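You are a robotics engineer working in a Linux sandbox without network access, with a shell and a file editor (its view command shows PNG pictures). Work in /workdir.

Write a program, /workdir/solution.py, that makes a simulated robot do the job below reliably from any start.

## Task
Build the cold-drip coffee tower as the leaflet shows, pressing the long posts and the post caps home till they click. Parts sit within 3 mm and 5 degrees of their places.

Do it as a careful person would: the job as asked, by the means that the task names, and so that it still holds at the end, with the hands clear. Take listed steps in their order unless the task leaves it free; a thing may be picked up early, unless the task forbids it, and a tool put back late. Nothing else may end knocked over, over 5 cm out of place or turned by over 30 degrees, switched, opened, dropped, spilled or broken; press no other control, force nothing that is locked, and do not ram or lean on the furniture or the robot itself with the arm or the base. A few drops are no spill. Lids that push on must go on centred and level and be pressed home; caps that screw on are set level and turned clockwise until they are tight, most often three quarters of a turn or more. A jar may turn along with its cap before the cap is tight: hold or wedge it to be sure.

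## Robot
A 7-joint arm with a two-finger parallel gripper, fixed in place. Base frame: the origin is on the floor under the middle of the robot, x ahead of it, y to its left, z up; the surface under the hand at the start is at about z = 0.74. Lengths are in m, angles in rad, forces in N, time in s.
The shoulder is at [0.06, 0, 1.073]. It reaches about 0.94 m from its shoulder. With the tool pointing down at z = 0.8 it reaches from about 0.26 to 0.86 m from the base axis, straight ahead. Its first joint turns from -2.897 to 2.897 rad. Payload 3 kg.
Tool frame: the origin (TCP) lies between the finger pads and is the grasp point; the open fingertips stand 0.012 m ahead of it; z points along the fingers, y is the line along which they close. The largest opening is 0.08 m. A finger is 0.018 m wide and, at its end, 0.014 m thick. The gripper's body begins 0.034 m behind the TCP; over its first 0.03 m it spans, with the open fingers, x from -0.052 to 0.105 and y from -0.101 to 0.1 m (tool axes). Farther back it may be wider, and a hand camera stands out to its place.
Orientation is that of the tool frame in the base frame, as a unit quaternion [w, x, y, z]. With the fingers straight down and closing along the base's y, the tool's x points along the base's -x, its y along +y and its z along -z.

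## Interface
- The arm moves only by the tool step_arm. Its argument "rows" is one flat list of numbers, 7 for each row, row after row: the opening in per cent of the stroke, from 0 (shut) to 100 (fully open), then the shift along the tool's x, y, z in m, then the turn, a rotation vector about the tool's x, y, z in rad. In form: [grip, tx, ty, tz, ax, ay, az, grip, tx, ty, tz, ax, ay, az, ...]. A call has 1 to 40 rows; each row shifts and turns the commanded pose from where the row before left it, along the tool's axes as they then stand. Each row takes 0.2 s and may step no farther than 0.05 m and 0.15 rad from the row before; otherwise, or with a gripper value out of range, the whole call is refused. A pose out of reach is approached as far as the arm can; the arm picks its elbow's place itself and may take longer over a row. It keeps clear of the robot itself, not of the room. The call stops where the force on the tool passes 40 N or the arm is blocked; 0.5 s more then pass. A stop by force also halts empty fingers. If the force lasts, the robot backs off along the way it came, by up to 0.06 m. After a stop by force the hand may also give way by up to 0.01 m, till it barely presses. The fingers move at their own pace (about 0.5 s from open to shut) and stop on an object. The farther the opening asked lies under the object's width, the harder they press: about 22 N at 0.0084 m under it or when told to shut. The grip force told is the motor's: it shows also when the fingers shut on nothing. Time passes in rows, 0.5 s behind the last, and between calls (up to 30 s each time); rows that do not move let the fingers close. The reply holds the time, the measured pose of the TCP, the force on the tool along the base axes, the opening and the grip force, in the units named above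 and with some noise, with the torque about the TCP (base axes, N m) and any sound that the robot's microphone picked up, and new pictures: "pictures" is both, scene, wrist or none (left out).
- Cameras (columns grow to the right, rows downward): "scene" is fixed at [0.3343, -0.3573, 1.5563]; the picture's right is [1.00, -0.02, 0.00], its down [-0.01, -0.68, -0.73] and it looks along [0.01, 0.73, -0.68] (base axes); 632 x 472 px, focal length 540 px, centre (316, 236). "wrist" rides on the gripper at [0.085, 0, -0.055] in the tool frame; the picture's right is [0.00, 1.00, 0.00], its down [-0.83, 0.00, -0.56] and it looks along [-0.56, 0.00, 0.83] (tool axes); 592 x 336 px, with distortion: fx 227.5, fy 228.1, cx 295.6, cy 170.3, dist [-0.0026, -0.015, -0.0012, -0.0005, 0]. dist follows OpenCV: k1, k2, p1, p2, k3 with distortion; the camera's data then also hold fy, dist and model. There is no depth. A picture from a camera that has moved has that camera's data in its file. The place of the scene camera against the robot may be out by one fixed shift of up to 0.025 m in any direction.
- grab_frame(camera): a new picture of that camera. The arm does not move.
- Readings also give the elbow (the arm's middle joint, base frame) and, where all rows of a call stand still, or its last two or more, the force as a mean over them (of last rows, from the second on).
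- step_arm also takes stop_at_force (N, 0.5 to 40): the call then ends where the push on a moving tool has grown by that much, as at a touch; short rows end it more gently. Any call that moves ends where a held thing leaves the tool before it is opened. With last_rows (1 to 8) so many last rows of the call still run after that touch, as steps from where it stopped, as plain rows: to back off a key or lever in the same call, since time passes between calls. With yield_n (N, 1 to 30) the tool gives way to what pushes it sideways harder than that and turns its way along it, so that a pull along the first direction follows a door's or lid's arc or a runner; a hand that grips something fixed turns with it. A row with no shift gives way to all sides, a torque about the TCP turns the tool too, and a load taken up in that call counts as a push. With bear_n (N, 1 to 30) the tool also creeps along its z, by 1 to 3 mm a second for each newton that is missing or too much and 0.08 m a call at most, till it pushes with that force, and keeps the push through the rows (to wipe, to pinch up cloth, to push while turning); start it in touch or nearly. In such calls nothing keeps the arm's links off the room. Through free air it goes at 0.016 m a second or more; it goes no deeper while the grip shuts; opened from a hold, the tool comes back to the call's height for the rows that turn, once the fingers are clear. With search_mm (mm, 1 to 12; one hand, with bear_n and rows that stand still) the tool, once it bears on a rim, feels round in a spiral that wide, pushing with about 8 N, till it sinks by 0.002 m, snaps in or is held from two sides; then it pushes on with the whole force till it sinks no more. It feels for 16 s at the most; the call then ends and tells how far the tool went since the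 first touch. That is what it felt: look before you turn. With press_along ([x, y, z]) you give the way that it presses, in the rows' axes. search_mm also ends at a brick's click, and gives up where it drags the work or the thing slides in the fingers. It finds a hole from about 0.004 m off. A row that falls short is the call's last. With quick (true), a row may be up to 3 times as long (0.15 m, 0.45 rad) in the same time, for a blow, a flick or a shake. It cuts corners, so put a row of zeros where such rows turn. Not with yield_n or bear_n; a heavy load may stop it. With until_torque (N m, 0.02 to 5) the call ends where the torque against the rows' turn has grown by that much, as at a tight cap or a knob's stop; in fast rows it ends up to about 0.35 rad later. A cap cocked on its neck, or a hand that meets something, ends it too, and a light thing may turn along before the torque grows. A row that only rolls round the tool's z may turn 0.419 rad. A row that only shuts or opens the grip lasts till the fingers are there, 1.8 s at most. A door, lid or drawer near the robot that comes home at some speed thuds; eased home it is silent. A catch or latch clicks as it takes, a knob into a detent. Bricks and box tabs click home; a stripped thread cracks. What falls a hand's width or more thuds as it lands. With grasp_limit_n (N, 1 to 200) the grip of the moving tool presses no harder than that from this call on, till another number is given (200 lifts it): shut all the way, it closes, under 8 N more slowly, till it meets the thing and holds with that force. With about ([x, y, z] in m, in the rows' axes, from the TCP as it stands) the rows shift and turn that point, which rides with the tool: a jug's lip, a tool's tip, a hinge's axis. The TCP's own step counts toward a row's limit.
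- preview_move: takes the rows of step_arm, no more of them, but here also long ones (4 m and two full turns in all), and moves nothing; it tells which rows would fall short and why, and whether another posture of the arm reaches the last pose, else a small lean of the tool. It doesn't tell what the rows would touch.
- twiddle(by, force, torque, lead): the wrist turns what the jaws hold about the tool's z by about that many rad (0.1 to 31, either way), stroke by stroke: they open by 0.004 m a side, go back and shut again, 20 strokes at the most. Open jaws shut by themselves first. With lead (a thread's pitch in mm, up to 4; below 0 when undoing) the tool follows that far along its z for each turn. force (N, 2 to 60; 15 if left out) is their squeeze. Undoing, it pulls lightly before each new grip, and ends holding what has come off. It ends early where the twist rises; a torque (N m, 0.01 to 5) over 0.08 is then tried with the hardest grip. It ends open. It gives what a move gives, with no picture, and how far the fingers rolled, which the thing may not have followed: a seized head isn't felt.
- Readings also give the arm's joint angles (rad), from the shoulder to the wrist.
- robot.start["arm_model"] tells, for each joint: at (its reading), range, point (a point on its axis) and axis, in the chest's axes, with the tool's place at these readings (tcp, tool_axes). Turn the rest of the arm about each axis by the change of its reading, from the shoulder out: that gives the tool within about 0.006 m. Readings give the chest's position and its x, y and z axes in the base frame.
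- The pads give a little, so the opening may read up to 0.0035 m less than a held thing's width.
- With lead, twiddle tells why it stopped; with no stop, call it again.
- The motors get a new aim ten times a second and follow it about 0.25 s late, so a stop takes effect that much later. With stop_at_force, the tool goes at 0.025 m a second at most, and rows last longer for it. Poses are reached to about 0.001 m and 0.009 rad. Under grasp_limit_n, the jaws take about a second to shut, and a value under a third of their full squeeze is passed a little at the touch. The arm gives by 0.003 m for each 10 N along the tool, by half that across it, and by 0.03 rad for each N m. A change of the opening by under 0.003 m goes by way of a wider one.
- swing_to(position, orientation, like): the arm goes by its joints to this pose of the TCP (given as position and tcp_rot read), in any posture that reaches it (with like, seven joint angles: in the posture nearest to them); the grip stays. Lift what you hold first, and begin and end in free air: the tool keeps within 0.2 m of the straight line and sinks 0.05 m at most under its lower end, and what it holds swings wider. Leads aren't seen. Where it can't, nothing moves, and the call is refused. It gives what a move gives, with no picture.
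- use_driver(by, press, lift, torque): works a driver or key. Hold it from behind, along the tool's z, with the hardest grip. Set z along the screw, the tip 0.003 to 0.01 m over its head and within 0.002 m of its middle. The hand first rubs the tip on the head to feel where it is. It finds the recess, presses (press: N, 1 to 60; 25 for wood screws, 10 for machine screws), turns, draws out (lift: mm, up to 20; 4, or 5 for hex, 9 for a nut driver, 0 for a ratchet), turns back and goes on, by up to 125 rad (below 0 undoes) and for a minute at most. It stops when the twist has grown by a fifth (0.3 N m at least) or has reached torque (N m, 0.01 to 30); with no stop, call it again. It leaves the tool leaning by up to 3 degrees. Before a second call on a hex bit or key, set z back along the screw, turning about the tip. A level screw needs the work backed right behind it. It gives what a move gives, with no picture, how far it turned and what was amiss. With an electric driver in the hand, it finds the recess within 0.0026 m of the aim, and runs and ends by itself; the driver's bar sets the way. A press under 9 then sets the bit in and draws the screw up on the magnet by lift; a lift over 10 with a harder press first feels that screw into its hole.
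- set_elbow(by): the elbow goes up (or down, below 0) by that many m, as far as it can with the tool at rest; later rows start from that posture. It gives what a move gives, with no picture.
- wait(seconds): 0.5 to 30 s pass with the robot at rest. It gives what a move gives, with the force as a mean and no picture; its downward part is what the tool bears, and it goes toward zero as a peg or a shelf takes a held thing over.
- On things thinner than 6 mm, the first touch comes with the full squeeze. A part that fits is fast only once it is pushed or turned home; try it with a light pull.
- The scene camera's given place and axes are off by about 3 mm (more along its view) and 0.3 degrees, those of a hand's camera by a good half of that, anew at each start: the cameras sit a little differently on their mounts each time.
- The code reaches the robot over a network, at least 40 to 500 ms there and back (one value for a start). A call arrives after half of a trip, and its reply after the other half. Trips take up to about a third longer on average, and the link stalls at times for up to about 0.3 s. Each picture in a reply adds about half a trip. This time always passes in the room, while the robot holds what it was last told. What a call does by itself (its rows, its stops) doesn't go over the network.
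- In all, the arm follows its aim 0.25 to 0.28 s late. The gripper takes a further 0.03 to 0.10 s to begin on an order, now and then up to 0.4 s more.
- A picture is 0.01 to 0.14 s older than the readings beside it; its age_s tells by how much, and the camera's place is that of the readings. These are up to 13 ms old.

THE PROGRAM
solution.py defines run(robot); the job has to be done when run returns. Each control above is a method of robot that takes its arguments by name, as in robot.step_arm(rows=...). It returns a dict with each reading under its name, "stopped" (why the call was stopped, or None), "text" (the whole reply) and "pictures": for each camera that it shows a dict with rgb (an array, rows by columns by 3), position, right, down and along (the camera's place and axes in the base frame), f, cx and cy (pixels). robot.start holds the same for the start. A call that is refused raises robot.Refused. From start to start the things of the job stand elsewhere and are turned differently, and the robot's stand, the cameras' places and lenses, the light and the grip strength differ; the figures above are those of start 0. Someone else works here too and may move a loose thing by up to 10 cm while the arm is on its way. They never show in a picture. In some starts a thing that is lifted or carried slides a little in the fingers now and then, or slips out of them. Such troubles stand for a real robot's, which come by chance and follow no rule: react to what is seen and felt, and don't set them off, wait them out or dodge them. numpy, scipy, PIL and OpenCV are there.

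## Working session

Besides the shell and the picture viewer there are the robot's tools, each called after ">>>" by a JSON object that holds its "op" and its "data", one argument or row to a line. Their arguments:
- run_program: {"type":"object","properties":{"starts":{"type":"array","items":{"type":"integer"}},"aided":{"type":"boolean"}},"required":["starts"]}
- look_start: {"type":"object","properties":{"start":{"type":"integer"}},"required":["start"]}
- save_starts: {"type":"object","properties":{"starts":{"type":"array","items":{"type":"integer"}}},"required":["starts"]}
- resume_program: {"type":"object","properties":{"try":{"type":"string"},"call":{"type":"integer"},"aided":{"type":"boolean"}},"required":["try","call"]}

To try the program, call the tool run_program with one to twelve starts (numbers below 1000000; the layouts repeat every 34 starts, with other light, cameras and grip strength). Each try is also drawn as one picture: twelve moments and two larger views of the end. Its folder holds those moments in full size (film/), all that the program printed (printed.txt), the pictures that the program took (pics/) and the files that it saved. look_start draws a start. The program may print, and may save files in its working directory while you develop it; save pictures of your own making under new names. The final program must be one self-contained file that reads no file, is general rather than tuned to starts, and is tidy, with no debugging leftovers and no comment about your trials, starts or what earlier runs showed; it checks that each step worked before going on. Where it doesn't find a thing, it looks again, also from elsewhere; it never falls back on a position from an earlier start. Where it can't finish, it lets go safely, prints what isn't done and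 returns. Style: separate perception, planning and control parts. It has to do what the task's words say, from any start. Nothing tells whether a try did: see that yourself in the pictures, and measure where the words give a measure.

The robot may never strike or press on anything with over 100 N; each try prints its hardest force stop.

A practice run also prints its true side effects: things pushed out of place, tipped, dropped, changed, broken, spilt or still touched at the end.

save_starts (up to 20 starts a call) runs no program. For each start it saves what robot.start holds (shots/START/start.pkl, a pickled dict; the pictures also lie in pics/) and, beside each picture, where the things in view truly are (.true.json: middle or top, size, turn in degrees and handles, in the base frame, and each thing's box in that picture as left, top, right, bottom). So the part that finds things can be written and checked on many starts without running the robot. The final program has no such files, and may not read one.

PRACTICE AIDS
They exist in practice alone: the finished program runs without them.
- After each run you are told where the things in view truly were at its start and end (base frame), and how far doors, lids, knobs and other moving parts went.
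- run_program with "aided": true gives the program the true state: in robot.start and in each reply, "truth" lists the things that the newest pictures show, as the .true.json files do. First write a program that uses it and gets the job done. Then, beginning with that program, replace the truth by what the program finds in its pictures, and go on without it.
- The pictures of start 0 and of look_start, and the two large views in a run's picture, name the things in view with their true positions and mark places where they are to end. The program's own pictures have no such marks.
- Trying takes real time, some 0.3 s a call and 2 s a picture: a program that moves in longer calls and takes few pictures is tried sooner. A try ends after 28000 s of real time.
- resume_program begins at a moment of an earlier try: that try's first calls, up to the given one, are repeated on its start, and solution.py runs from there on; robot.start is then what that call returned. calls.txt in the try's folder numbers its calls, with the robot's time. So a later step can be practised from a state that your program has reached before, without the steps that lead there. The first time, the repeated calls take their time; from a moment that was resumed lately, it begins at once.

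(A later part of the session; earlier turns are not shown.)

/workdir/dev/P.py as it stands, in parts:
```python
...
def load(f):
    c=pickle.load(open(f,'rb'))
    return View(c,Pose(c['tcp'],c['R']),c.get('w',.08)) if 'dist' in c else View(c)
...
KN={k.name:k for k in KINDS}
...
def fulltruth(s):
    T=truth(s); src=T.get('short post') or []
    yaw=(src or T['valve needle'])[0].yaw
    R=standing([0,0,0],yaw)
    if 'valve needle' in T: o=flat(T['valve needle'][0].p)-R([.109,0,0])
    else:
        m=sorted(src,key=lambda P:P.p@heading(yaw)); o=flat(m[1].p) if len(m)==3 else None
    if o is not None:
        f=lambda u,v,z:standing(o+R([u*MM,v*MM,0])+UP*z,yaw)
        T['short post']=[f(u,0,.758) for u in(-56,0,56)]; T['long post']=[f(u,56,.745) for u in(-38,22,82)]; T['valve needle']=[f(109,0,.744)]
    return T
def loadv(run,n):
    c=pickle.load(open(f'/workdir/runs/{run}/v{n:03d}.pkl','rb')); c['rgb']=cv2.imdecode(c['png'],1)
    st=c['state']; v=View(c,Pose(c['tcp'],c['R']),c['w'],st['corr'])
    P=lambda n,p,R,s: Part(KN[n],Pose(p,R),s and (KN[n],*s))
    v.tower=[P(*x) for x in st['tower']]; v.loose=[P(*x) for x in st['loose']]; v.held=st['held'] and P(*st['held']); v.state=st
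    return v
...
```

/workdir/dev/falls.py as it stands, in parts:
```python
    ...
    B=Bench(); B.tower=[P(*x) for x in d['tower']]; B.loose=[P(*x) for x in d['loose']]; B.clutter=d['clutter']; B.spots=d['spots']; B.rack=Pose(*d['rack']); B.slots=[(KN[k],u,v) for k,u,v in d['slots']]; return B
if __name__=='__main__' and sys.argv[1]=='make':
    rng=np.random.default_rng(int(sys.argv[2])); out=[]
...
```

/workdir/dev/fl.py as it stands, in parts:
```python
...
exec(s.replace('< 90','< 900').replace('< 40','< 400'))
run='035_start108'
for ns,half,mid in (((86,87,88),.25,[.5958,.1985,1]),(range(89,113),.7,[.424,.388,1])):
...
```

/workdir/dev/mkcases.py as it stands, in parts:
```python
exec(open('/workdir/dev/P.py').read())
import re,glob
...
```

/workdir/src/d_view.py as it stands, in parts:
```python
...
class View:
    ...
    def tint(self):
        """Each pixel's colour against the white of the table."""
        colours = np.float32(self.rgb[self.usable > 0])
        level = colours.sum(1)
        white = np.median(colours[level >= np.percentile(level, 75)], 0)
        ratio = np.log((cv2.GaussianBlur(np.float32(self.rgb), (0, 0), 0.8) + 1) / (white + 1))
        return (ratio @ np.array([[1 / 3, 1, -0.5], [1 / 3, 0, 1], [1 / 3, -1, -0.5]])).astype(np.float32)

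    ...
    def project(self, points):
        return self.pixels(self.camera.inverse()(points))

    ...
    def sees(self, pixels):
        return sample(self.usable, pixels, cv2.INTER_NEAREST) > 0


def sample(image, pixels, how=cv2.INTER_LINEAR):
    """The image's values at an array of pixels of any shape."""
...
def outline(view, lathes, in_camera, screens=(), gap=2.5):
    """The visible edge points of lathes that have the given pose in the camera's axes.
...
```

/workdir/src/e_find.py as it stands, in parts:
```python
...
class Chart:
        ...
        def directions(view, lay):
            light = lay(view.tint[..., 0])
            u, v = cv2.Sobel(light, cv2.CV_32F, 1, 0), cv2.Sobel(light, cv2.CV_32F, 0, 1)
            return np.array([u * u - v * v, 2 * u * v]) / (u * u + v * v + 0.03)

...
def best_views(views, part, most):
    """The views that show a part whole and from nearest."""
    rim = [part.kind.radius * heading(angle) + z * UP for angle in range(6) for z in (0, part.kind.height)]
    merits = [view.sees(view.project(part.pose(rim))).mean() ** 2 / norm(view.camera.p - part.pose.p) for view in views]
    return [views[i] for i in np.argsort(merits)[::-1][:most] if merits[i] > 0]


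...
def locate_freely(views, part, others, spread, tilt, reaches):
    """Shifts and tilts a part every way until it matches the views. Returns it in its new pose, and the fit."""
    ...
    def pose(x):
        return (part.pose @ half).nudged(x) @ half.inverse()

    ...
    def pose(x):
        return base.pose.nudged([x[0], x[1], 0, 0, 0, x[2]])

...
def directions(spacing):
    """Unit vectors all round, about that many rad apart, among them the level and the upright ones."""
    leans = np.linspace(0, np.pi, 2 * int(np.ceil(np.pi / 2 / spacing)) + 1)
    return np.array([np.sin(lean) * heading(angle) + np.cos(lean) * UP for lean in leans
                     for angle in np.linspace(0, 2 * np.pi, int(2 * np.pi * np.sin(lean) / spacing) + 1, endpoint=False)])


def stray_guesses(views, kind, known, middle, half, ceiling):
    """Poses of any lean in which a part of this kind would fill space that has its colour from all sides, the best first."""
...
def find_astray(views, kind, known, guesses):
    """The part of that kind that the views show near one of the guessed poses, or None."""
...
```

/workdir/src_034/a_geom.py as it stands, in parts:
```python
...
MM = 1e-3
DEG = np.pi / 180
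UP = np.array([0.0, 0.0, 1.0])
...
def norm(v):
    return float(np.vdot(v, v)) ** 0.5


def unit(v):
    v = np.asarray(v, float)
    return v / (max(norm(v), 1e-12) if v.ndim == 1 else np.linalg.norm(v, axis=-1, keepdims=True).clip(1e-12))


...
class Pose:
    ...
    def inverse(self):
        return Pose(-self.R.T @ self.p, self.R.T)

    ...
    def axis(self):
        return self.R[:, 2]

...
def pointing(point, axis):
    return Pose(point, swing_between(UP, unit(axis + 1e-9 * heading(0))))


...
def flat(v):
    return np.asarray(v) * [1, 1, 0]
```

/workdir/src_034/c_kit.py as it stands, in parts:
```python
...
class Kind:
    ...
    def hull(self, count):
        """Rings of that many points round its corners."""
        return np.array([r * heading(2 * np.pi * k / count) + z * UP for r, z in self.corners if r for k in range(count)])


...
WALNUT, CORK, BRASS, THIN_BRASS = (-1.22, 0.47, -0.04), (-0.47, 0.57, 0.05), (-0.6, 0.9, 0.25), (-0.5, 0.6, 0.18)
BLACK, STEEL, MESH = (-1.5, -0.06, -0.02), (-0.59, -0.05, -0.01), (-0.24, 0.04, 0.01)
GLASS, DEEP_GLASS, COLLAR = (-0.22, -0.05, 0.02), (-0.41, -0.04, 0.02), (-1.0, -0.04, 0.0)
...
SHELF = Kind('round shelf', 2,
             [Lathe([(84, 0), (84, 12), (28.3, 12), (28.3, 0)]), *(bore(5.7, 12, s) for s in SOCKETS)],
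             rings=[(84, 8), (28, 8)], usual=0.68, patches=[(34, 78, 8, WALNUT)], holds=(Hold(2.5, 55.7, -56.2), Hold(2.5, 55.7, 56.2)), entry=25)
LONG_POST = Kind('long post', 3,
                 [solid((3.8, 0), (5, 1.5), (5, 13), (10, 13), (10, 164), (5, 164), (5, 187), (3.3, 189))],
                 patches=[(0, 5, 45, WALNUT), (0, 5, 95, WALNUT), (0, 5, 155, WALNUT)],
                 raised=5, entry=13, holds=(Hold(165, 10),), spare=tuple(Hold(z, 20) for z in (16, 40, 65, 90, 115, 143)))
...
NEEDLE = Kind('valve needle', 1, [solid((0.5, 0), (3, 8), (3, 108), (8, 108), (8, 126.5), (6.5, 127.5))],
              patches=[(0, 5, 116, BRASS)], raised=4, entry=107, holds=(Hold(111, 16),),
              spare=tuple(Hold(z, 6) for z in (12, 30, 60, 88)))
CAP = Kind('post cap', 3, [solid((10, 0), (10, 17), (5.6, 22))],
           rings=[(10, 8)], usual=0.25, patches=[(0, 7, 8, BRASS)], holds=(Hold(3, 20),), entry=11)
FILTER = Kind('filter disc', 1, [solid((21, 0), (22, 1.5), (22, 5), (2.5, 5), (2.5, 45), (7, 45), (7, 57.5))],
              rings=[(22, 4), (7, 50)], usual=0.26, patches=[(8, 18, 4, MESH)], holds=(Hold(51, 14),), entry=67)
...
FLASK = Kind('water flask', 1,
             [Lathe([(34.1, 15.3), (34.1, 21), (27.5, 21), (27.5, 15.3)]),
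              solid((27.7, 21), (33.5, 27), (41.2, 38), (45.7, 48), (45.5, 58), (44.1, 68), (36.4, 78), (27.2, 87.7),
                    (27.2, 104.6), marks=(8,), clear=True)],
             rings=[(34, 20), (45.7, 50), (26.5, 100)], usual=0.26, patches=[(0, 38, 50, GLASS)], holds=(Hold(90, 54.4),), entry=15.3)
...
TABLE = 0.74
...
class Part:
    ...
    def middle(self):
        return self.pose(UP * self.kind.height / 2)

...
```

```bash
cd /workdir; cat > dev/reg.py <<'E'
exec(open('/workdir/dev/P.py').read())
import time
cases=pickle.load(open('/workdir/dev/cases.pkl','rb'))
fix={('035_start108',86):([.6697,.063,.7865],[.09,-.9,.42]),('036_start6',53):([.635,-.064,.786],None),('036_start0',59):([.086,.61,.755],None),('036_start0',88):([-.029,.635,.758],None)}
for c in cases:
    k=(c['run'],c['views'][0])
    if k in fix: c['want']=(np.array(fix[k][0]),fix[k][1] and unit(np.array(fix[k][1])))
    if k==('036_start0',115): c['want']=None
cases=[c for c in cases if c['want'] is not None]
def setup(c):
    V=[loadv(c['run'],n) for n in c['views']]; k=KN[c['kind']]; nx=loadv(c['run'],c['views'][-1]+1)
    known=[p for p in nx.tower+nx.loose if not (p.kind is k and norm(p.middle-c['want'][0])<.015)]
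    return V,k,known,max(p.middle[2] for p in nx.tower)+.12
def judge(c,p):
    if p is None: return 'NONE'
    d=norm(p.middle-c['want'][0])*1e3; a=np.arccos(np.clip(p.pose.axis@c['want'][1],-1,1))/DEG if c['want'][1] is not None else 0
    return ('ok  ' if d<7 and (a<15 or a>165 and p.kind in (CAP,LONG_POST)) else 'NEAR' if d<20 else 'BAD ')+' %.0fmm %.0fdeg lean %.0f'%(d,a,p.pose.lean/DEG)
if __name__=='__main__':
    sel=sys.argv[1]; part,of=map(int,sys.argv[2].split('/')) if len(sys.argv)>2 else (0,1)
    if len(sys.argv)>3: exec(open(sys.argv[3]).read())
    posts=[c for c in cases if c['kind'] in('long post','short post')]; rest=[c for c in cases if c['kind'] not in('long post','short post')]
    C=dict(all=cases,posts=posts,some=posts[::3],rest=rest).get(sel) or [c for c in cases if any(s in c['kind'] for s in sel.split(','))]
    for c in C[part::of]:
        V,k,known,ceil=setup(c); t=time.time()
        p=find_astray(V,k,known,stray_guesses(V,k,known,c['place'],.25,ceil))
        sup=locate_freely(V,p,known,1e-4,1e-3,(1.5,))[1].support if p else 0
        print(c['run'].replace('_start',':'),c['views'][0],c['kind'],judge(c,p),'sup %.2f %.0fs'%(sup,time.time()-t),flush=True)
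E
cat > dev/par.sh <<'E'
#!/bin/bash
# par.sh script sel [extra]: two halves at once
cd /workdir; export OMP_NUM_THREADS=1 OPENCV_FOR_THREADS_NUM=1
python dev/$1 $2 0/2 $3 > /tmp/h0.txt 2>&1 & python dev/$1 $2 1/2 $3 > /tmp/h1.txt 2>&1; wait; sort -k3,4 -s /tmp/h0.txt /tmp/h1.txt
E
chmod +x dev/par.sh; time dev/par.sh reg.py all > /tmp/base.txt; grep -c " ok " /tmp/base.txt; grep -v " ok " /tmp/base.txt; awk '{s+=$NF} END{print s/NR}' /tmp/base.txt
```

```text
51
036:0 59 filter disc NONE sup 0.00 5s
036:0 88 flask lid BAD  66mm 0deg lean 36 sup 0.76 5s
033:84 26 long post BAD  216mm 129deg lean 83 sup 0.84 17s
032:81 40 long post NONE sup 0.00 7s
036:3 37 post cap NEAR 3mm 160deg lean 26 sup 0.78 2s
033:84 151 post cap NONE sup 0.00 8s
036:0 156 post cap NEAR 2mm 59deg lean 144 sup 0.75 2s
029:72 120 short post NONE sup 0.00 5s
032:78 93 short post BAD  501mm 12deg lean 12 sup 0.61 6s
032:79 70 short post BAD  29mm 169deg lean 83 sup 0.63 8s
032:82 62 short post NEAR 16mm 0deg lean 81 sup 0.84 10s
033:86 124 short post NEAR 2mm 161deg lean 154 sup 0.80 11s
032:78 76 short post BAD  43mm 55deg lean 55 sup 0.70 6s
033:86 157 short post BAD  302mm 65deg lean 27 sup 0.72 11s
033:86 211 short post NONE sup 0.00 11s
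036:3 37 shower lid NEAR 19mm 97deg lean 97 sup 0.60 5s
036:3 47 shower lid NEAR 7mm 154deg lean 154 sup 0.73 4s
033:88 142 valve needle BAD  78mm 131deg lean 75 sup 0.39 13s
033:88 160 valve needle NEAR 8mm 0deg lean 72 sup 0.72 12s
036:6 53 water flask NONE sup 0.00 10s
035:108 86 water flask NONE sup 0.00 12s
8.68056
real	5m27.318s
user	9m30.239s
sys	0m51.470s
```

```bash
cd /workdir; cat > dev/v1.py <<'E'
def grain(view):
    if not hasattr(view,'_g'):
        u, v = (cv2.Sobel(view.tint[..., 0], cv2.CV_32F, *order) for order in ((1, 0), (0, 1)))
        doubled = np.dstack([u * u - v * v, 2 * u * v]) * (view.usable / (u * u + v * v + 0.03))[..., None]
        view._g = cv2.GaussianBlur(doubled.astype(np.float32), (0, 0), 1.5)
    return view._g
def along_edges(views, part, shifts):
    total, count = 0, 20
    for view in best_views(views, part, 3):
        trace = outline(view, part.kind.lathes, view.camera.inverse() @ part.pose, gap=4)
        x, y = trace.normals.T
        g = sample(grain(view), view.project(part.pose(trace.points) + shifts[:, None]))
        total, count = total + (g * np.c_[x * x - y * y, 2 * x * y]).sum((1, 2)), count + len(x)
    return total / count
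_ev=evidence
def evidence(view,kind,known):
    e=_ev(view,kind,known)
    if kind is FILTER:
        slopes = np.hypot(*np.gradient(cv2.GaussianBlur(view.tint[..., 0], (0, 0), 1.0)))
        sh=np.clip(cv2.GaussianBlur(slopes, (0, 0), 2.0) / 0.015 - 1, -1, 1)
        e=np.where(e==0,0,np.minimum(e,sh)).astype(np.float32)
    return e
FILTER.__class__.tints=property(lambda s:{t for *_,t in s.patches}|{NEEDLE:{THIN_BRASS},FILTER:{STEEL},FLASK:{COLLAR}}.get(s,set()))
W=float(os.environ.get('W',.3)); NK=int(os.environ.get('NK',40))
def stray_guesses(views, kind, known, middle, half, ceiling):
    cell = max(4 * MM, half / 100)
    corner = flat(middle) + [-half, -half, TABLE + cell / 2]
    size = np.array([2 * half, 2 * half, ceiling - TABLE]) // cell
    cells = corner + cell * np.moveaxis(np.indices(size.astype(int), dtype=np.float32), 0, -1)
    total, count = 0, 0
    for view in views:
        pixels = view.project(cells)
        total, count = total + sample(evidence(view, kind, known), pixels), count + view.sees(pixels)
    cloud = total / (count + 1)
    half_axis = UP * kind.height / 2
    body = kind.hull(6) - half_axis
    body = body[np.hypot(*body.T[:2]) > kind.radius / 2] * [0.7, 0.7, 0.85]
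    if kind.height > 2.2 * kind.radius:
        body = np.vstack([body, np.linspace(-0.9, 0.9, 12)[:, None] * half_axis])
    extent = max(kind.radius, kind.height / 2)
    smooth = ndimage.uniform_filter(cloud.clip(0), 2 * int(0.6 * kind.radius / cell) + 1, mode='nearest').ravel()
    centres = cells.reshape(-1, 3)[np.argsort(-smooth)[:3000]]
    def filling(centres, axis):
        turned = pointing((0, 0, 0), axis)
        index = np.clip((centres[:, None] + turned(body) - corner) / cell + 0.5, 0, size - 1).astype(int)
        scores = cloud[index[..., 0], index[..., 1], index[..., 2]].mean(1)
        gap = centres[:, 2] + turned(kind.hull(8) - half_axis)[:, 2].min() - TABLE
        return np.where(gap > -cell, scores - 0.1 * np.tanh(gap / 0.02), -1)
    guesses = []
    for axis in directions(min(0.012 / extent, 0.5)):
        scores = filling(centres, axis)
        for _ in range(3):
            best = scores.argmax()
            guesses.append((scores[best], centres[best], axis))
            scores[np.linalg.norm(centres - centres[best], axis=1) < 0.03] = -1
    shifts = np.array(list(product(range(-3, 4), repeat=3))) * min(kind.radius / 4, 4 * MM)
    shifts = shifts[np.linalg.norm(shifts,axis=1)<1.2*shifts.max()]
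    sharp = []
    for score, centre, axis in sorted(guesses, key=lambda guess: -guess[0])[:500]:
        if score > 0.05 and (kind is not SHELF or axis[2] > 0):
            part = Part(kind, pointing(centre - axis * kind.height / 2, axis))
            scores = along_edges(views, part, shifts) + W * filling(centre + shifts, axis)
            sharp.append((scores.max(), centre + shifts[scores.argmax()], axis))
    chosen = []
    for score, centre, axis in sorted(sharp, key=lambda guess: -guess[0]):
        if len(chosen) < NK and sum(norm(centre - other) < 0.03 for other, _ in chosen) < NK//2:
            chosen.append((centre, axis))
    return [pointing(centre - axis * kind.height / 2, axis) for centre, axis in chosen]
E
time dev/par.sh reg.py all dev/v1.py > /tmp/v1.txt; grep -c " ok " /tmp/v1.txt; grep -v " ok " /tmp/v1.txt; awk '{s+=$NF} END{print s/NR}' /tmp/v1.txt; grep "flask\|filter" /tmp/v1.txt
```

```text
56
033:84 26 long post BAD  214mm 128deg lean 81 sup 0.83 11s
031:71 22 long post NEAR 12mm 179deg lean 89 sup 0.77 12s
032:81 40 long post NONE sup 0.00 8s
036:3 30 post cap BAD  36mm 134deg lean 10 sup 0.70 3s
036:3 37 post cap NEAR 4mm 134deg lean 11 sup 0.68 2s
033:84 151 post cap NONE sup 0.00 2s
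029:72 120 short post NONE sup 0.00 5s
032:78 93 short post NONE sup 0.00 8s
032:79 70 short post BAD  370mm 128deg lean 141 sup 0.76 8s
032:82 62 short post NEAR 16mm 1deg lean 80 sup 0.83 9s
033:86 124 short post BAD  186mm 63deg lean 103 sup 0.66 11s
032:78 76 short post NEAR 15mm 14deg lean 80 sup 0.84 8s
033:86 157 short post BAD  574mm 45deg lean 109 sup 0.81 9s
036:3 47 shower lid BAD  170mm 6deg lean 6 sup 0.85 5s
033:88 142 valve needle BAD  76mm 134deg lean 71 sup 0.69 13s
033:88 160 valve needle NEAR 9mm 0deg lean 72 sup 0.75 10s
8.90278
036:0 59 filter disc ok   1mm 0deg lean 105 sup 0.74 4s
036:0 88 flask lid ok   1mm 0deg lean 156 sup 0.80 5s
036:6 53 water flask ok   2mm 0deg lean 65 sup 0.88 15s
035:108 86 water flask ok   0mm 0deg lean 65 sup 0.89 25s
real	5m34.357s
user	10m3.888s
sys	0m30.068s
```

```bash
cd /workdir && ls && ls dev src && wc -l src/*.py && cat dev/v1.py && cat dev/mk.sh
```

```text
dev
pics
runs
shots
solution.py
src
src_026
src_031
src_034
start0
view
dev:
P.py
astray.py
cal.py
cal2.py
cal3.py
cases.pkl
col.py
debug.py
det.py
drop.py
drops.json
ed.py
ev.sh
evi.py
f0.txt
f1.txt
fall.py
falls.py
falls0.pkl
falls1.pkl
fl.py
g.sh
inh.py
juggle.py
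lay.py
lay2.py
lean.py
lib0.py
lib1.py
lib2.py
looks.py
m1.py
main_survey.py
mask.py
meas.py
mk.sh
mkcases.py
mont.py
nd.py
nd2.py
nw.py
ov.py
ov2.py
par.sh
plan.py
prof.py
reg.py
resume.py
sh.py
sh1.py
sh2.py
sh3.py
sh4.py
shape.py
shape2.py
show.py
sl.py
slide.py
slides.py
slides2.py
t.py
takeable.py
top.py
tr.py
tune.py
up.py
v1.py
x_elbow.py

src:
a_geom.py
b_shape.py
c_kit.py
d_view.py
e_find.py
f_plan.py
g_arm.py
h_job.py
   119 src/a_geom.py
    85 src/b_shape.py
   187 src/c_kit.py
   189 src/d_view.py
   516 src/e_find.py
   573 src/f_plan.py
   146 src/g_arm.py
   483 src/h_job.py
  2298 total
def grain(view):
    if not hasattr(view,'_g'):
        u, v = (cv2.Sobel(view.tint[..., 0], cv2.CV_32F, *order) for order in ((1, 0), (0, 1)))
        doubled = np.dstack([u * u - v * v, 2 * u * v]) * (view.usable / (u * u + v * v + 0.03))[..., None]
        view._g = cv2.GaussianBlur(doubled.astype(np.float32), (0, 0), 1.5)
    return view._g
def along_edges(views, part, shifts):
    total, count = 0, 20
    for view in best_views(views, part, 3):
        trace = outline(view, part.kind.lathes, view.camera.inverse() @ part.pose, gap=4)
        x, y = trace.normals.T
        g = sample(grain(view), view.project(part.pose(trace.points) + shifts[:, None]))
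        total, count = total + (g * np.c_[x * x - y * y, 2 * x * y]).sum((1, 2)), count + len(x)
    return total / count
_ev=evidence
def evidence(view,kind,known):
    e=_ev(view,kind,known)
    if kind is FILTER:
        slopes = np.hypot(*np.gradient(cv2.GaussianBlur(view.tint[..., 0], (0, 0), 1.0)))
        sh=np.clip(cv2.GaussianBlur(slopes, (0, 0), 2.0) / 0.015 - 1, -1, 1)
        e=np.where(e==0,0,np.minimum(e,sh)).astype(np.float32)
    return e
FILTER.__class__.tints=property(lambda s:{t for *_,t in s.patches}|{NEEDLE:{THIN_BRASS},FILTER:{STEEL},FLASK:{COLLAR}}.get(s,set()))
W=float(os.environ.get('W',.3)); NK=int(os.environ.get('NK',40))
def stray_guesses(views, kind, known, middle, half, ceiling):
    cell = max(4 * MM, half / 100)
    corner = flat(middle) + [-half, -half, TABLE + cell / 2]
    size = np.array([2 * half, 2 * half, ceiling - TABLE]) // cell
    cells = corner + cell * np.moveaxis(np.indices(size.astype(int), dtype=np.float32), 0, -1)
    total, count = 0, 0
    for view in views:
        pixels = view.project(cells)
        total, count = total + sample(evidence(view, kind, known), pixels), count + view.sees(pixels)
    cloud = total / (count + 1)
    half_axis = UP * kind.height / 2
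    body = kind.hull(6) - half_axis
    body = body[np.hypot(*body.T[:2]) > kind.radius / 2] * [0.7, 0.7, 0.85]
    if kind.height > 2.2 * kind.radius:
        body = np.vstack([body, np.linspace(-0.9, 0.9, 12)[:, None] * half_axis])
    extent = max(kind.radius, kind.height / 2)
    smooth = ndimage.uniform_filter(cloud.clip(0), 2 * int(0.6 * kind.radius / cell) + 1, mode='nearest').ravel()
    centres = cells.reshape(-1, 3)[np.argsort(-smooth)[:3000]]
    def filling(centres, axis):
        turned = pointing((0, 0, 0), axis)
        index = np.clip((centres[:, None] + turned(body) - corner) / cell + 0.5, 0, size - 1).astype(int)
        scores = cloud[index[..., 0], index[..., 1], index[..., 2]].mean(1)
        gap = centres[:, 2] + turned(kind.hull(8) - half_axis)[:, 2].min() - TABLE
        return np.where(gap > -cell, scores - 0.1 * np.tanh(gap / 0.02), -1)
    guesses = []
    for axis in directions(min(0.012 / extent, 0.5)):
        scores = filling(centres, axis)
        for _ in range(3):
            best = scores.argmax()
            guesses.append((scores[best], centres[best], axis))
            scores[np.linalg.norm(centres - centres[best], axis=1) < 0.03] = -1
    shifts = np.array(list(product(range(-3, 4), repeat=3))) * min(kind.radius / 4, 4 * MM)
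    shifts = shifts[np.linalg.norm(shifts,axis=1)<1.2*shifts.max()]
    sharp = []
    for score, centre, axis in sorted(guesses, key=lambda guess: -guess[0])[:500]:
        if score > 0.05 and (kind is not SHELF or axis[2] > 0):
            part = Part(kind, pointing(centre - axis * kind.height / 2, axis))
            scores = along_edges(views, part, shifts) + W * filling(centre + shifts, axis)
            sharp.append((scores.max(), centre + shifts[scores.argmax()], axis))
    chosen = []
    for score, centre, axis in sorted(sharp, key=lambda guess: -guess[0]):
        if len(chosen) < NK and sum(norm(centre - other) < 0.03 for other, _ in chosen) < NK//2:
            chosen.append((centre, axis))
    return [pointing(centre - axis * kind.height / 2, axis) for centre, axis in chosen]
#!/bin/bash
cd /workdir; cat src/*.py dev/debug.py $@ > solution.py; python -c "import solution" && echo built
```

```bash
cd /workdir && cat src/a_geom.py src/b_shape.py src/c_kit.py
```

```text
"""Builds the cold-drip coffee tower in the order of its leaflet.

Sections: geometry, the kit, perception, planning, control, the job.
"""
from contextlib import suppress
from copy import copy
from dataclasses import dataclass, replace
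from functools import cached_property, lru_cache
from itertools import chain, combinations, product

import cv2
import numpy as np
from scipy import ndimage
from scipy.spatial import KDTree
from scipy.spatial.distance import cdist
from scipy.spatial.transform import Rotation

# ============================================================== geometry

MM = 1e-3
DEG = np.pi / 180
UP = np.array([0.0, 0.0, 1.0])


def rotation(vector):
    return cv2.Rodrigues(np.asarray(vector, float))[0]


def turn_of(matrix):
    return Rotation.from_matrix(matrix).as_rotvec()


def norm(v):
    return float(np.vdot(v, v)) ** 0.5


def unit(v):
    v = np.asarray(v, float)
    return v / (max(norm(v), 1e-12) if v.ndim == 1 else np.linalg.norm(v, axis=-1, keepdims=True).clip(1e-12))


def cross(a, b):
    return np.array([a[1] * b[2] - a[2] * b[1], a[2] * b[0] - a[0] * b[2], a[0] * b[1] - a[1] * b[0]])


def wrap(angle, period=2 * np.pi):
    return (angle + period / 2) % period - period / 2


def heading(angle):
    return np.array([np.cos(angle), np.sin(angle), 0.0])


def swing_between(a, b):
    """The least rotation that takes the unit vector a to b."""
    axis = np.cross(a, b)
    return rotation(unit(axis) * np.arctan2(norm(axis), a @ b))


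class Pose:
    """A rigid placement: rotation matrix R and origin p."""

    def __init__(self, p=(0, 0, 0), R=None):
        self.p = np.array(p, float)
        self.R = np.eye(3) if R is None else np.array(R, float)

    def __matmul__(self, other):
        return Pose(self.R @ other.p + self.p, self.R @ other.R)

    def __call__(self, points):
        return np.asarray(points) @ self.R.T + self.p

    def inverse(self):
        return Pose(-self.R.T @ self.p, self.R.T)

    def shifted(self, by):
        return Pose(self.p + by, self.R)

    def nudged(self, six):
        """Shifted and turned in its own axes."""
        return self @ Pose(six[:3], rotation(six[3:6]))

    @property
    def axis(self):
        return self.R[:, 2]

    @property
    def yaw(self):
        return float(np.arctan2(self.R[1, 0], self.R[0, 0]))

    @property
    def lean(self):
        return float(np.arctan2(np.hypot(self.R[0, 2], self.R[1, 2]), self.R[2, 2]))


def standing(point, yaw=0.0):
    return Pose(point, rotation(UP * yaw))


def pointing(point, axis):
    return Pose(point, swing_between(UP, unit(axis + 1e-9 * heading(0))))


def hand_down(yaw, pitch=0.0):
    """The tool pointing down, its camera looking toward yaw; a pitch above zero swings the fingers that way."""
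    cy, sy, cp, sp = np.cos(yaw), np.sin(yaw), np.cos(pitch), np.sin(pitch)
    return np.array([[-cy * cp, -sy, cy * sp], [-sy * cp, cy, sy * sp], [-sp, 0, -cp]])


def between(a, b, share):
    return Pose(a.p + share * (b.p - a.p), a.R @ rotation(share * turn_of(a.R.T @ b.R)))


def at_height(pose, z):
    return pose.shifted((z - pose.p[2]) * UP)


def flat(v):
    return np.asarray(v) * [1, 1, 0]


# ============================================================== the kit

class Lathe:
    """A solid of revolution. Its section is a closed polygon of (radius, height) corners in mm, counter-clockwise.

    Its edges in a picture are its silhouettes and the rings at the corners listed in marks.
    """

    def __init__(self, section, marks=(), centre=(0, 0, 0), clear=False, hollow=False):
        self.corners = np.array(section, float) * MM
        self.marks, self.clear, self.hollow = marks, clear, hollow
        self.centre = np.array(centre, float) * MM
        sides = np.roll(self.corners, -1, 0) - self.corners
        self.normals = unit(np.c_[sides[:, 1], -sides[:, 0]])
        self.low, self.high = self.corners[:, 1].min(), self.corners[:, 1].max()
        self.radius = self.corners[:, 0].max()
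        self.cell = 0.25 * MM
        cells = np.round((self.corners - [0, self.low]) / self.cell).astype(np.int32) + [0, 4]
        filled = np.zeros((cells[:, 1].max() + 5, cells[:, 0].max() + 5), np.uint8)
        self.filled = cv2.erode(cv2.fillPoly(filled, [cells], 1), np.ones((3, 3), np.uint8)) > 0

    def hides(self, points, eye):
        """Which of the points lie behind this solid, seen from the eye."""
        if self.clear or self.hollow:
            return np.zeros(len(points), bool)
        start = points - self.centre
        ray = unit(eye - points)
        flat = np.maximum((ray[:, :2] ** 2).sum(1), 1e-9)
        mid = -(start[:, :2] * ray[:, :2]).sum(1) / flat
        half = np.sqrt(np.maximum(mid ** 2 - ((start[:, :2] ** 2).sum(1) - self.radius ** 2) / flat, 0))
        rise = np.where(np.abs(ray[:, 2]) < 1e-6, 1e-6, ray[:, 2])
        ends = np.sort([(self.low - start[:, 2]) / rise, (self.high - start[:, 2]) / rise], 0)
        first = np.maximum(np.maximum(mid - half, ends[0]), 0)
        last = np.minimum(np.minimum(mid + half, ends[1]), np.linalg.norm(eye - points, axis=1))
        hidden = np.zeros(len(points), bool)
        met = last > first
        along = first[met, None] + (last - first)[met, None] * np.linspace(0.02, 0.98, 24)
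        path = start[met, None] + along[..., None] * ray[met, None]
        row = np.clip((path[..., 2] - self.low) / self.cell + 4.5, 0, self.filled.shape[0] - 1).astype(int)
        col = np.clip(np.hypot(path[..., 0], path[..., 1]) / self.cell + 0.5, 0, self.filled.shape[1] - 1).astype(int)
        hidden[met] = self.filled[row, col].any(1)
        return hidden

    def edges(self, eye, spacing):
        """Points on the edges seen from the eye, their tangents and the outward directions there."""
        eye = eye - self.centre
        found = []
        for i, (r, z) in enumerate(self.corners):
            before, after = self.normals[i - 1], self.normals[i]
            r1, z1 = self.corners[(i + 1) % len(self.corners)]
            convex = before[0] * after[1] - before[1] * after[0] > 0
            if r > 0 and (i in self.marks or (convex and not self.hollow)):
                angle = np.linspace(0, 2 * np.pi, max(12, int(2 * np.pi * r / spacing)), endpoint=False)
                out = np.c_[np.cos(angle), np.sin(angle), 0 * angle]
                ring = r * out + z * UP
                facing = [((n[0] * out + n[1] * UP) * (eye - ring)).sum(1) > 0 for n in (before, after)]
                keep = facing[0] ^ facing[1]
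                if i in self.marks:
                    keep = facing[0] | facing[1] | self.clear
                both = before + after
                found.append((ring[keep], np.cross(UP, out)[keep], (both[0] * out + both[1] * UP)[keep]))
            if after[0] > 0.05 and max(r, r1) > 0 and not self.hollow:
                cosine = (r + after[1] / after[0] * (z - eye[2])) / max(np.hypot(*eye[:2]), 1e-9)
                if abs(cosine) < 1:
                    for side in (-1, 1):
                        out = heading(np.arctan2(eye[1], eye[0]) + side * np.arccos(cosine))
                        a, b = r * out + z * UP, r1 * out + z1 * UP
                        count = max(1, int(norm(np.cross(b - a, unit(eye - a))) / spacing))
                        line = a + (np.arange(count)[:, None] + 0.5) / count * (b - a)
                        found.append((line, np.tile(unit(b - a), (count, 1)),
                                      np.tile(after[0] * out + after[1] * UP, (count, 1))))
        points, tangents, outward = (np.vstack(column) for column in zip(*found))
        return points + self.centre, tangents, outward


def solid(*outer, **options):
    """A lathe that is filled up to its axis, from its outer corners, bottom to top."""
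    return Lathe([*outer, (0, outer[-1][1]), (0, outer[0][1])], **options)


def bore(radius, top, centre):
    """The mouth of a hole."""
    return Lathe([(radius + 1, top), (radius, top), (radius, top - 1)], marks=(1,), centre=centre, hollow=True)


@dataclass
class Hold:
    """Where the fingers take a part, in mm: how low on it they reach, its width there, and how far off its axis."""
    height: float
    width: float
    offset: float = 0


@dataclass(eq=False)
class Kind:
    """One sort of part. Its measures are in mm, heights counted from its foot.

    rings are circles (radius, height) that stand out in a picture from above, and
    patches are areas (inner radius, outer radius, height, tint) of a known colour.
    """
    name: str
    count: int
    lathes: list
    patches: list
    rings: list = ()
    usual: float = 0    # the score that its rings and patches usually reach
    raised: float = 0   # how far its foot stands over the table before it is used
    entry: float = 0    # how deep it sinks into its seat
    holds: tuple = ()   # for when it stands upright
    spare: tuple = ()   # more holds, for when it has fallen over

    @property
    def height(self):
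        return max(lathe.high for lathe in self.lathes)

    @property
    def radius(self):
        return max(lathe.radius for lathe in self.lathes)

    @property
    def stands(self):
        """Whether it can stand on the table by itself."""
        return self.corners[0, 0] > 8 * MM

    @property
    def tints(self):
        return {tint for *_, tint in self.patches} | ({THIN_BRASS} if self is NEEDLE else set())

    @cached_property
    def corners(self):
        return np.vstack([lathe.corners for lathe in self.lathes if not lathe.hollow])

    def hull(self, count):
        """Rings of that many points round its corners."""
        return np.array([r * heading(2 * np.pi * k / count) + z * UP for r, z in self.corners if r for k in range(count)])


# Tints against the white table: lightness, red over blue, and green over both, as logarithms.
WALNUT, CORK, BRASS, THIN_BRASS = (-1.22, 0.47, -0.04), (-0.47, 0.57, 0.05), (-0.6, 0.9, 0.25), (-0.5, 0.6, 0.18)
BLACK, STEEL, MESH = (-1.5, -0.06, -0.02), (-0.59, -0.05, -0.01), (-0.24, 0.04, 0.01)
GLASS, DEEP_GLASS, COLLAR = (-0.22, -0.05, 0.02), (-0.41, -0.04, 0.02), (-1.0, -0.04, 0.0)

SOCKETS = np.array([66 * heading(k * 120 * DEG) for k in range(3)])

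BASE = Kind('tower base', 1,
            [Lathe([(84, 3), (84, 22), (39.8, 22), (39.8, 17), (0, 17), (0, 3)]), *(bore(5.1, 22, s) for s in SOCKETS)],
            rings=[(84, 20), (39, 20)], usual=0.55, patches=[(44, 78, 20, WALNUT), (0, 34, 20, CORK)])
SHELF = Kind('round shelf', 2,
             [Lathe([(84, 0), (84, 12), (28.3, 12), (28.3, 0)]), *(bore(5.7, 12, s) for s in SOCKETS)],
             rings=[(84, 8), (28, 8)], usual=0.68, patches=[(34, 78, 8, WALNUT)], holds=(Hold(2.5, 55.7, -56.2), Hold(2.5, 55.7, 56.2)), entry=25)
LONG_POST = Kind('long post', 3,
                 [solid((3.8, 0), (5, 1.5), (5, 13), (10, 13), (10, 164), (5, 164), (5, 187), (3.3, 189))],
                 patches=[(0, 5, 45, WALNUT), (0, 5, 95, WALNUT), (0, 5, 155, WALNUT)],
                 raised=5, entry=13, holds=(Hold(165, 10),), spare=tuple(Hold(z, 20) for z in (16, 40, 65, 90, 115, 143)))
SHORT_POST = Kind('short post', 3,
                  [solid((10, 0), (10, 16), (10, 106), (5, 106), (5, 127), (3.3, 129), marks=(1,))],
                  patches=[(0, 5, 32, WALNUT), (0, 5, 82, WALNUT)],
                  raised=18, entry=13, holds=(Hold(108, 10),), spare=tuple(Hold(z, 20) for z in (4, 25, 45, 65, 86)))
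NEEDLE = Kind('valve needle', 1, [solid((0.5, 0), (3, 8), (3, 108), (8, 108), (8, 126.5), (6.5, 127.5))],
              patches=[(0, 5, 116, BRASS)], raised=4, entry=107, holds=(Hold(111, 16),),
              spare=tuple(Hold(z, 6) for z in (12, 30, 60, 88)))
CAP = Kind('post cap', 3, [solid((10, 0), (10, 17), (5.6, 22))],
           rings=[(10, 8)], usual=0.25, patches=[(0, 7, 8, BRASS)], holds=(Hold(3, 20),), entry=11)
FILTER = Kind('filter disc', 1, [solid((21, 0), (22, 1.5), (22, 5), (2.5, 5), (2.5, 45), (7, 45), (7, 57.5))],
              rings=[(22, 4), (7, 50)], usual=0.26, patches=[(8, 18, 4, MESH)], holds=(Hold(51, 14),), entry=67)
SHOWER_LID = Kind('shower lid', 1,
                  [Lathe([(22, 0), (23, 1.5), (23, 7), (28, 7), (28, 19), (25, 19), (21, 3), (0, 3), (0, 0)], marks=(5,))],
                  rings=[(24.5, 20)], usual=0.55, patches=[(0, 20, 14, STEEL)], holds=(Hold(8, 56),), entry=7)
FUNNEL_LID = Kind('funnel lid', 1, [solid((20, 0), (22, 2), (22, 8), (27.8, 8), (27.8, 19), (26.8, 20))],
                  rings=[(28, 14)], usual=0.65, patches=[(0, 23, 14, BLACK)], holds=(Hold(9, 55),), entry=8)
FLASK_LID = Kind('flask lid', 1, [solid((20, 0), (22, 2), (22, 8), (28.8, 8), (28.8, 19), (27.8, 20)), bore(4.5, 20, (0, 0, 0))],
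                 rings=[(29, 14)], usual=0.62, patches=[(7, 24, 14, WALNUT)], holds=(Hold(9, 57),), entry=8)
CARAFE = Kind('glass carafe', 1,
              [solid((36, 0), (38.8, 3), (38.8, 52), (32, 70), (25.8, 86.3), (25.8, 105), marks=(5,), clear=True)],
              rings=[(38, 4), (38.8, 50), (25, 100)], usual=0.35, patches=[(0, 30, 50, GLASS)], holds=(Hold(91, 51.6),), entry=5)
CYLINDER = Kind('grounds cylinder', 1,
                [Lathe([(34, 17.6), (34, 25.3), (27.6, 25.3), (27.6, 17.6)]),
                 solid((27.5, 25.3), (27.5, 74.6), marks=(1,), clear=True)],
                rings=[(34, 20), (27, 75)], usual=0.33, patches=[(28, 33, 20, COLLAR), (0, 20, 50, DEEP_GLASS)],
                entry=17.5, holds=(Hold(58, 55),), spare=(Hold(28, 55), Hold(43, 55)))
FLASK = Kind('water flask', 1,
             [Lathe([(34.1, 15.3), (34.1, 21), (27.5, 21), (27.5, 15.3)]),
              solid((27.7, 21), (33.5, 27), (41.2, 38), (45.7, 48), (45.5, 58), (44.1, 68), (36.4, 78), (27.2, 87.7),
                    (27.2, 104.6), marks=(8,), clear=True)],
             rings=[(34, 20), (45.7, 50), (26.5, 100)], usual=0.26, patches=[(0, 38, 50, GLASS)], holds=(Hold(90, 54.4),), entry=15.3)

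KINDS = [BASE, SHELF, LONG_POST, SHORT_POST, FLASK, CARAFE, CYLINDER,
         FUNNEL_LID, FLASK_LID, SHOWER_LID, FILTER, NEEDLE, CAP]
RACK_SLOTS = [(LONG_POST, -38, 56), (LONG_POST, 22, 56), (LONG_POST, 82, 56),
              (SHORT_POST, -56, 0), (SHORT_POST, 0, 0), (SHORT_POST, 56, 0), (NEEDLE, 109, 0)]
# The rack as upright columns (u, v, top, radius): its plate, the pins for the short posts and the boss for the needle.
RACK_TOP = np.array([*((u, 28, 18, 50) for u in np.linspace(-28, 82, 6)),
                     *((27 + u * (105 - r), 28 + v * (50 - r), 18, r) for u in (-1, 1) for v in (-1, 1) for r in (6, 20)),
                     *((u, 0, 30, 4.5) for u in (-56, 0, 56)), (109, 0, 52, 9)])
TABLE = 0.74
STROKE = 0.08
UPRIGHT = 12 * DEG


@dataclass(eq=False)
class Part:
    kind: Kind
    pose: Pose           # of its foot
    slot: tuple = None   # its place in the rack, while it stands there

    @property
    def middle(self):
        return self.pose(UP * self.kind.height / 2)

    @property
    def upright(self):
        return self.pose.lean < UPRIGHT

    @property
    def lowest(self):
        return self.pose.p[2] + (self.kind.corners @ [-np.sin(self.pose.lean), np.cos(self.pose.lean)]).min()


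def racked(rack, slots):
    return [Part(kind, rack @ Pose(np.array([u, v, kind.raised]) * MM), (kind, u, v)) for kind, u, v in slots]


@dataclass
class Step:
    """One line of the leaflet: a kind goes on the part that guides it, its foot that many mm over the table."""
    kind: Kind
    guide: Kind
    height: float
    socket: bool = False
    clicks: bool = False
    drop: float = 1.5   # how far over its seat it is let go, to settle by its own weight


LEAFLET = [*[Step(LONG_POST, BASE, 9.5, socket=True, clicks=True, drop=3)] * 3,
           Step(CARAFE, BASE, 17.2),
           Step(FUNNEL_LID, CARAFE, 114.2),
           Step(SHELF, LONG_POST, 172.5),
           Step(CYLINDER, SHELF, 166.5),
           Step(FILTER, CYLINDER, 174, drop=18),
           Step(SHOWER_LID, CYLINDER, 234.5),
           *[Step(SHORT_POST, SHELF, 184.2, socket=True)] * 3,
           Step(SHELF, SHORT_POST, 289.8),
           *[Step(CAP, SHELF, 301.5, socket=True, clicks=True, drop=0)] * 3,
           Step(FLASK, SHELF, 285.7),
           Step(FLASK_LID, FLASK, 382.3),
           Step(NEEDLE, FLASK_LID, 295)]


def steps_left(tower):
    left = list(LEAFLET)
    for part in tower[1:]:
        left.remove(next(step for step in left if step.kind is part.kind))
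    return left


def seats(step, tower):
    """The free places in the tower for the part of this step."""
    guides = [part.pose for part in tower if part.kind is step.guide]
    yaw = tower[0].pose.yaw
    if step.kind is SHELF:
        places = [np.mean([post.p for post in guides], 0)]
        yaw += np.mean([wrap(np.arctan2(*(post.p - places[0])[1::-1]) - yaw, 120 * DEG) for post in guides])
    else:
        places = guides[-1](SOCKETS * MM) if step.socket else [guides[-1].p]
    poses = [standing(flat(place) + (TABLE + step.height * MM) * UP, yaw) for place in places]
    return [pose for pose in poses if not any(part.kind is step.kind and norm(part.pose.p - pose.p) < 0.02 for part in tower)]


def sits_at(part, pose):
    return norm(part.pose.p - pose.p) < 2.7 * MM and part.pose.lean < 4 * DEG
```

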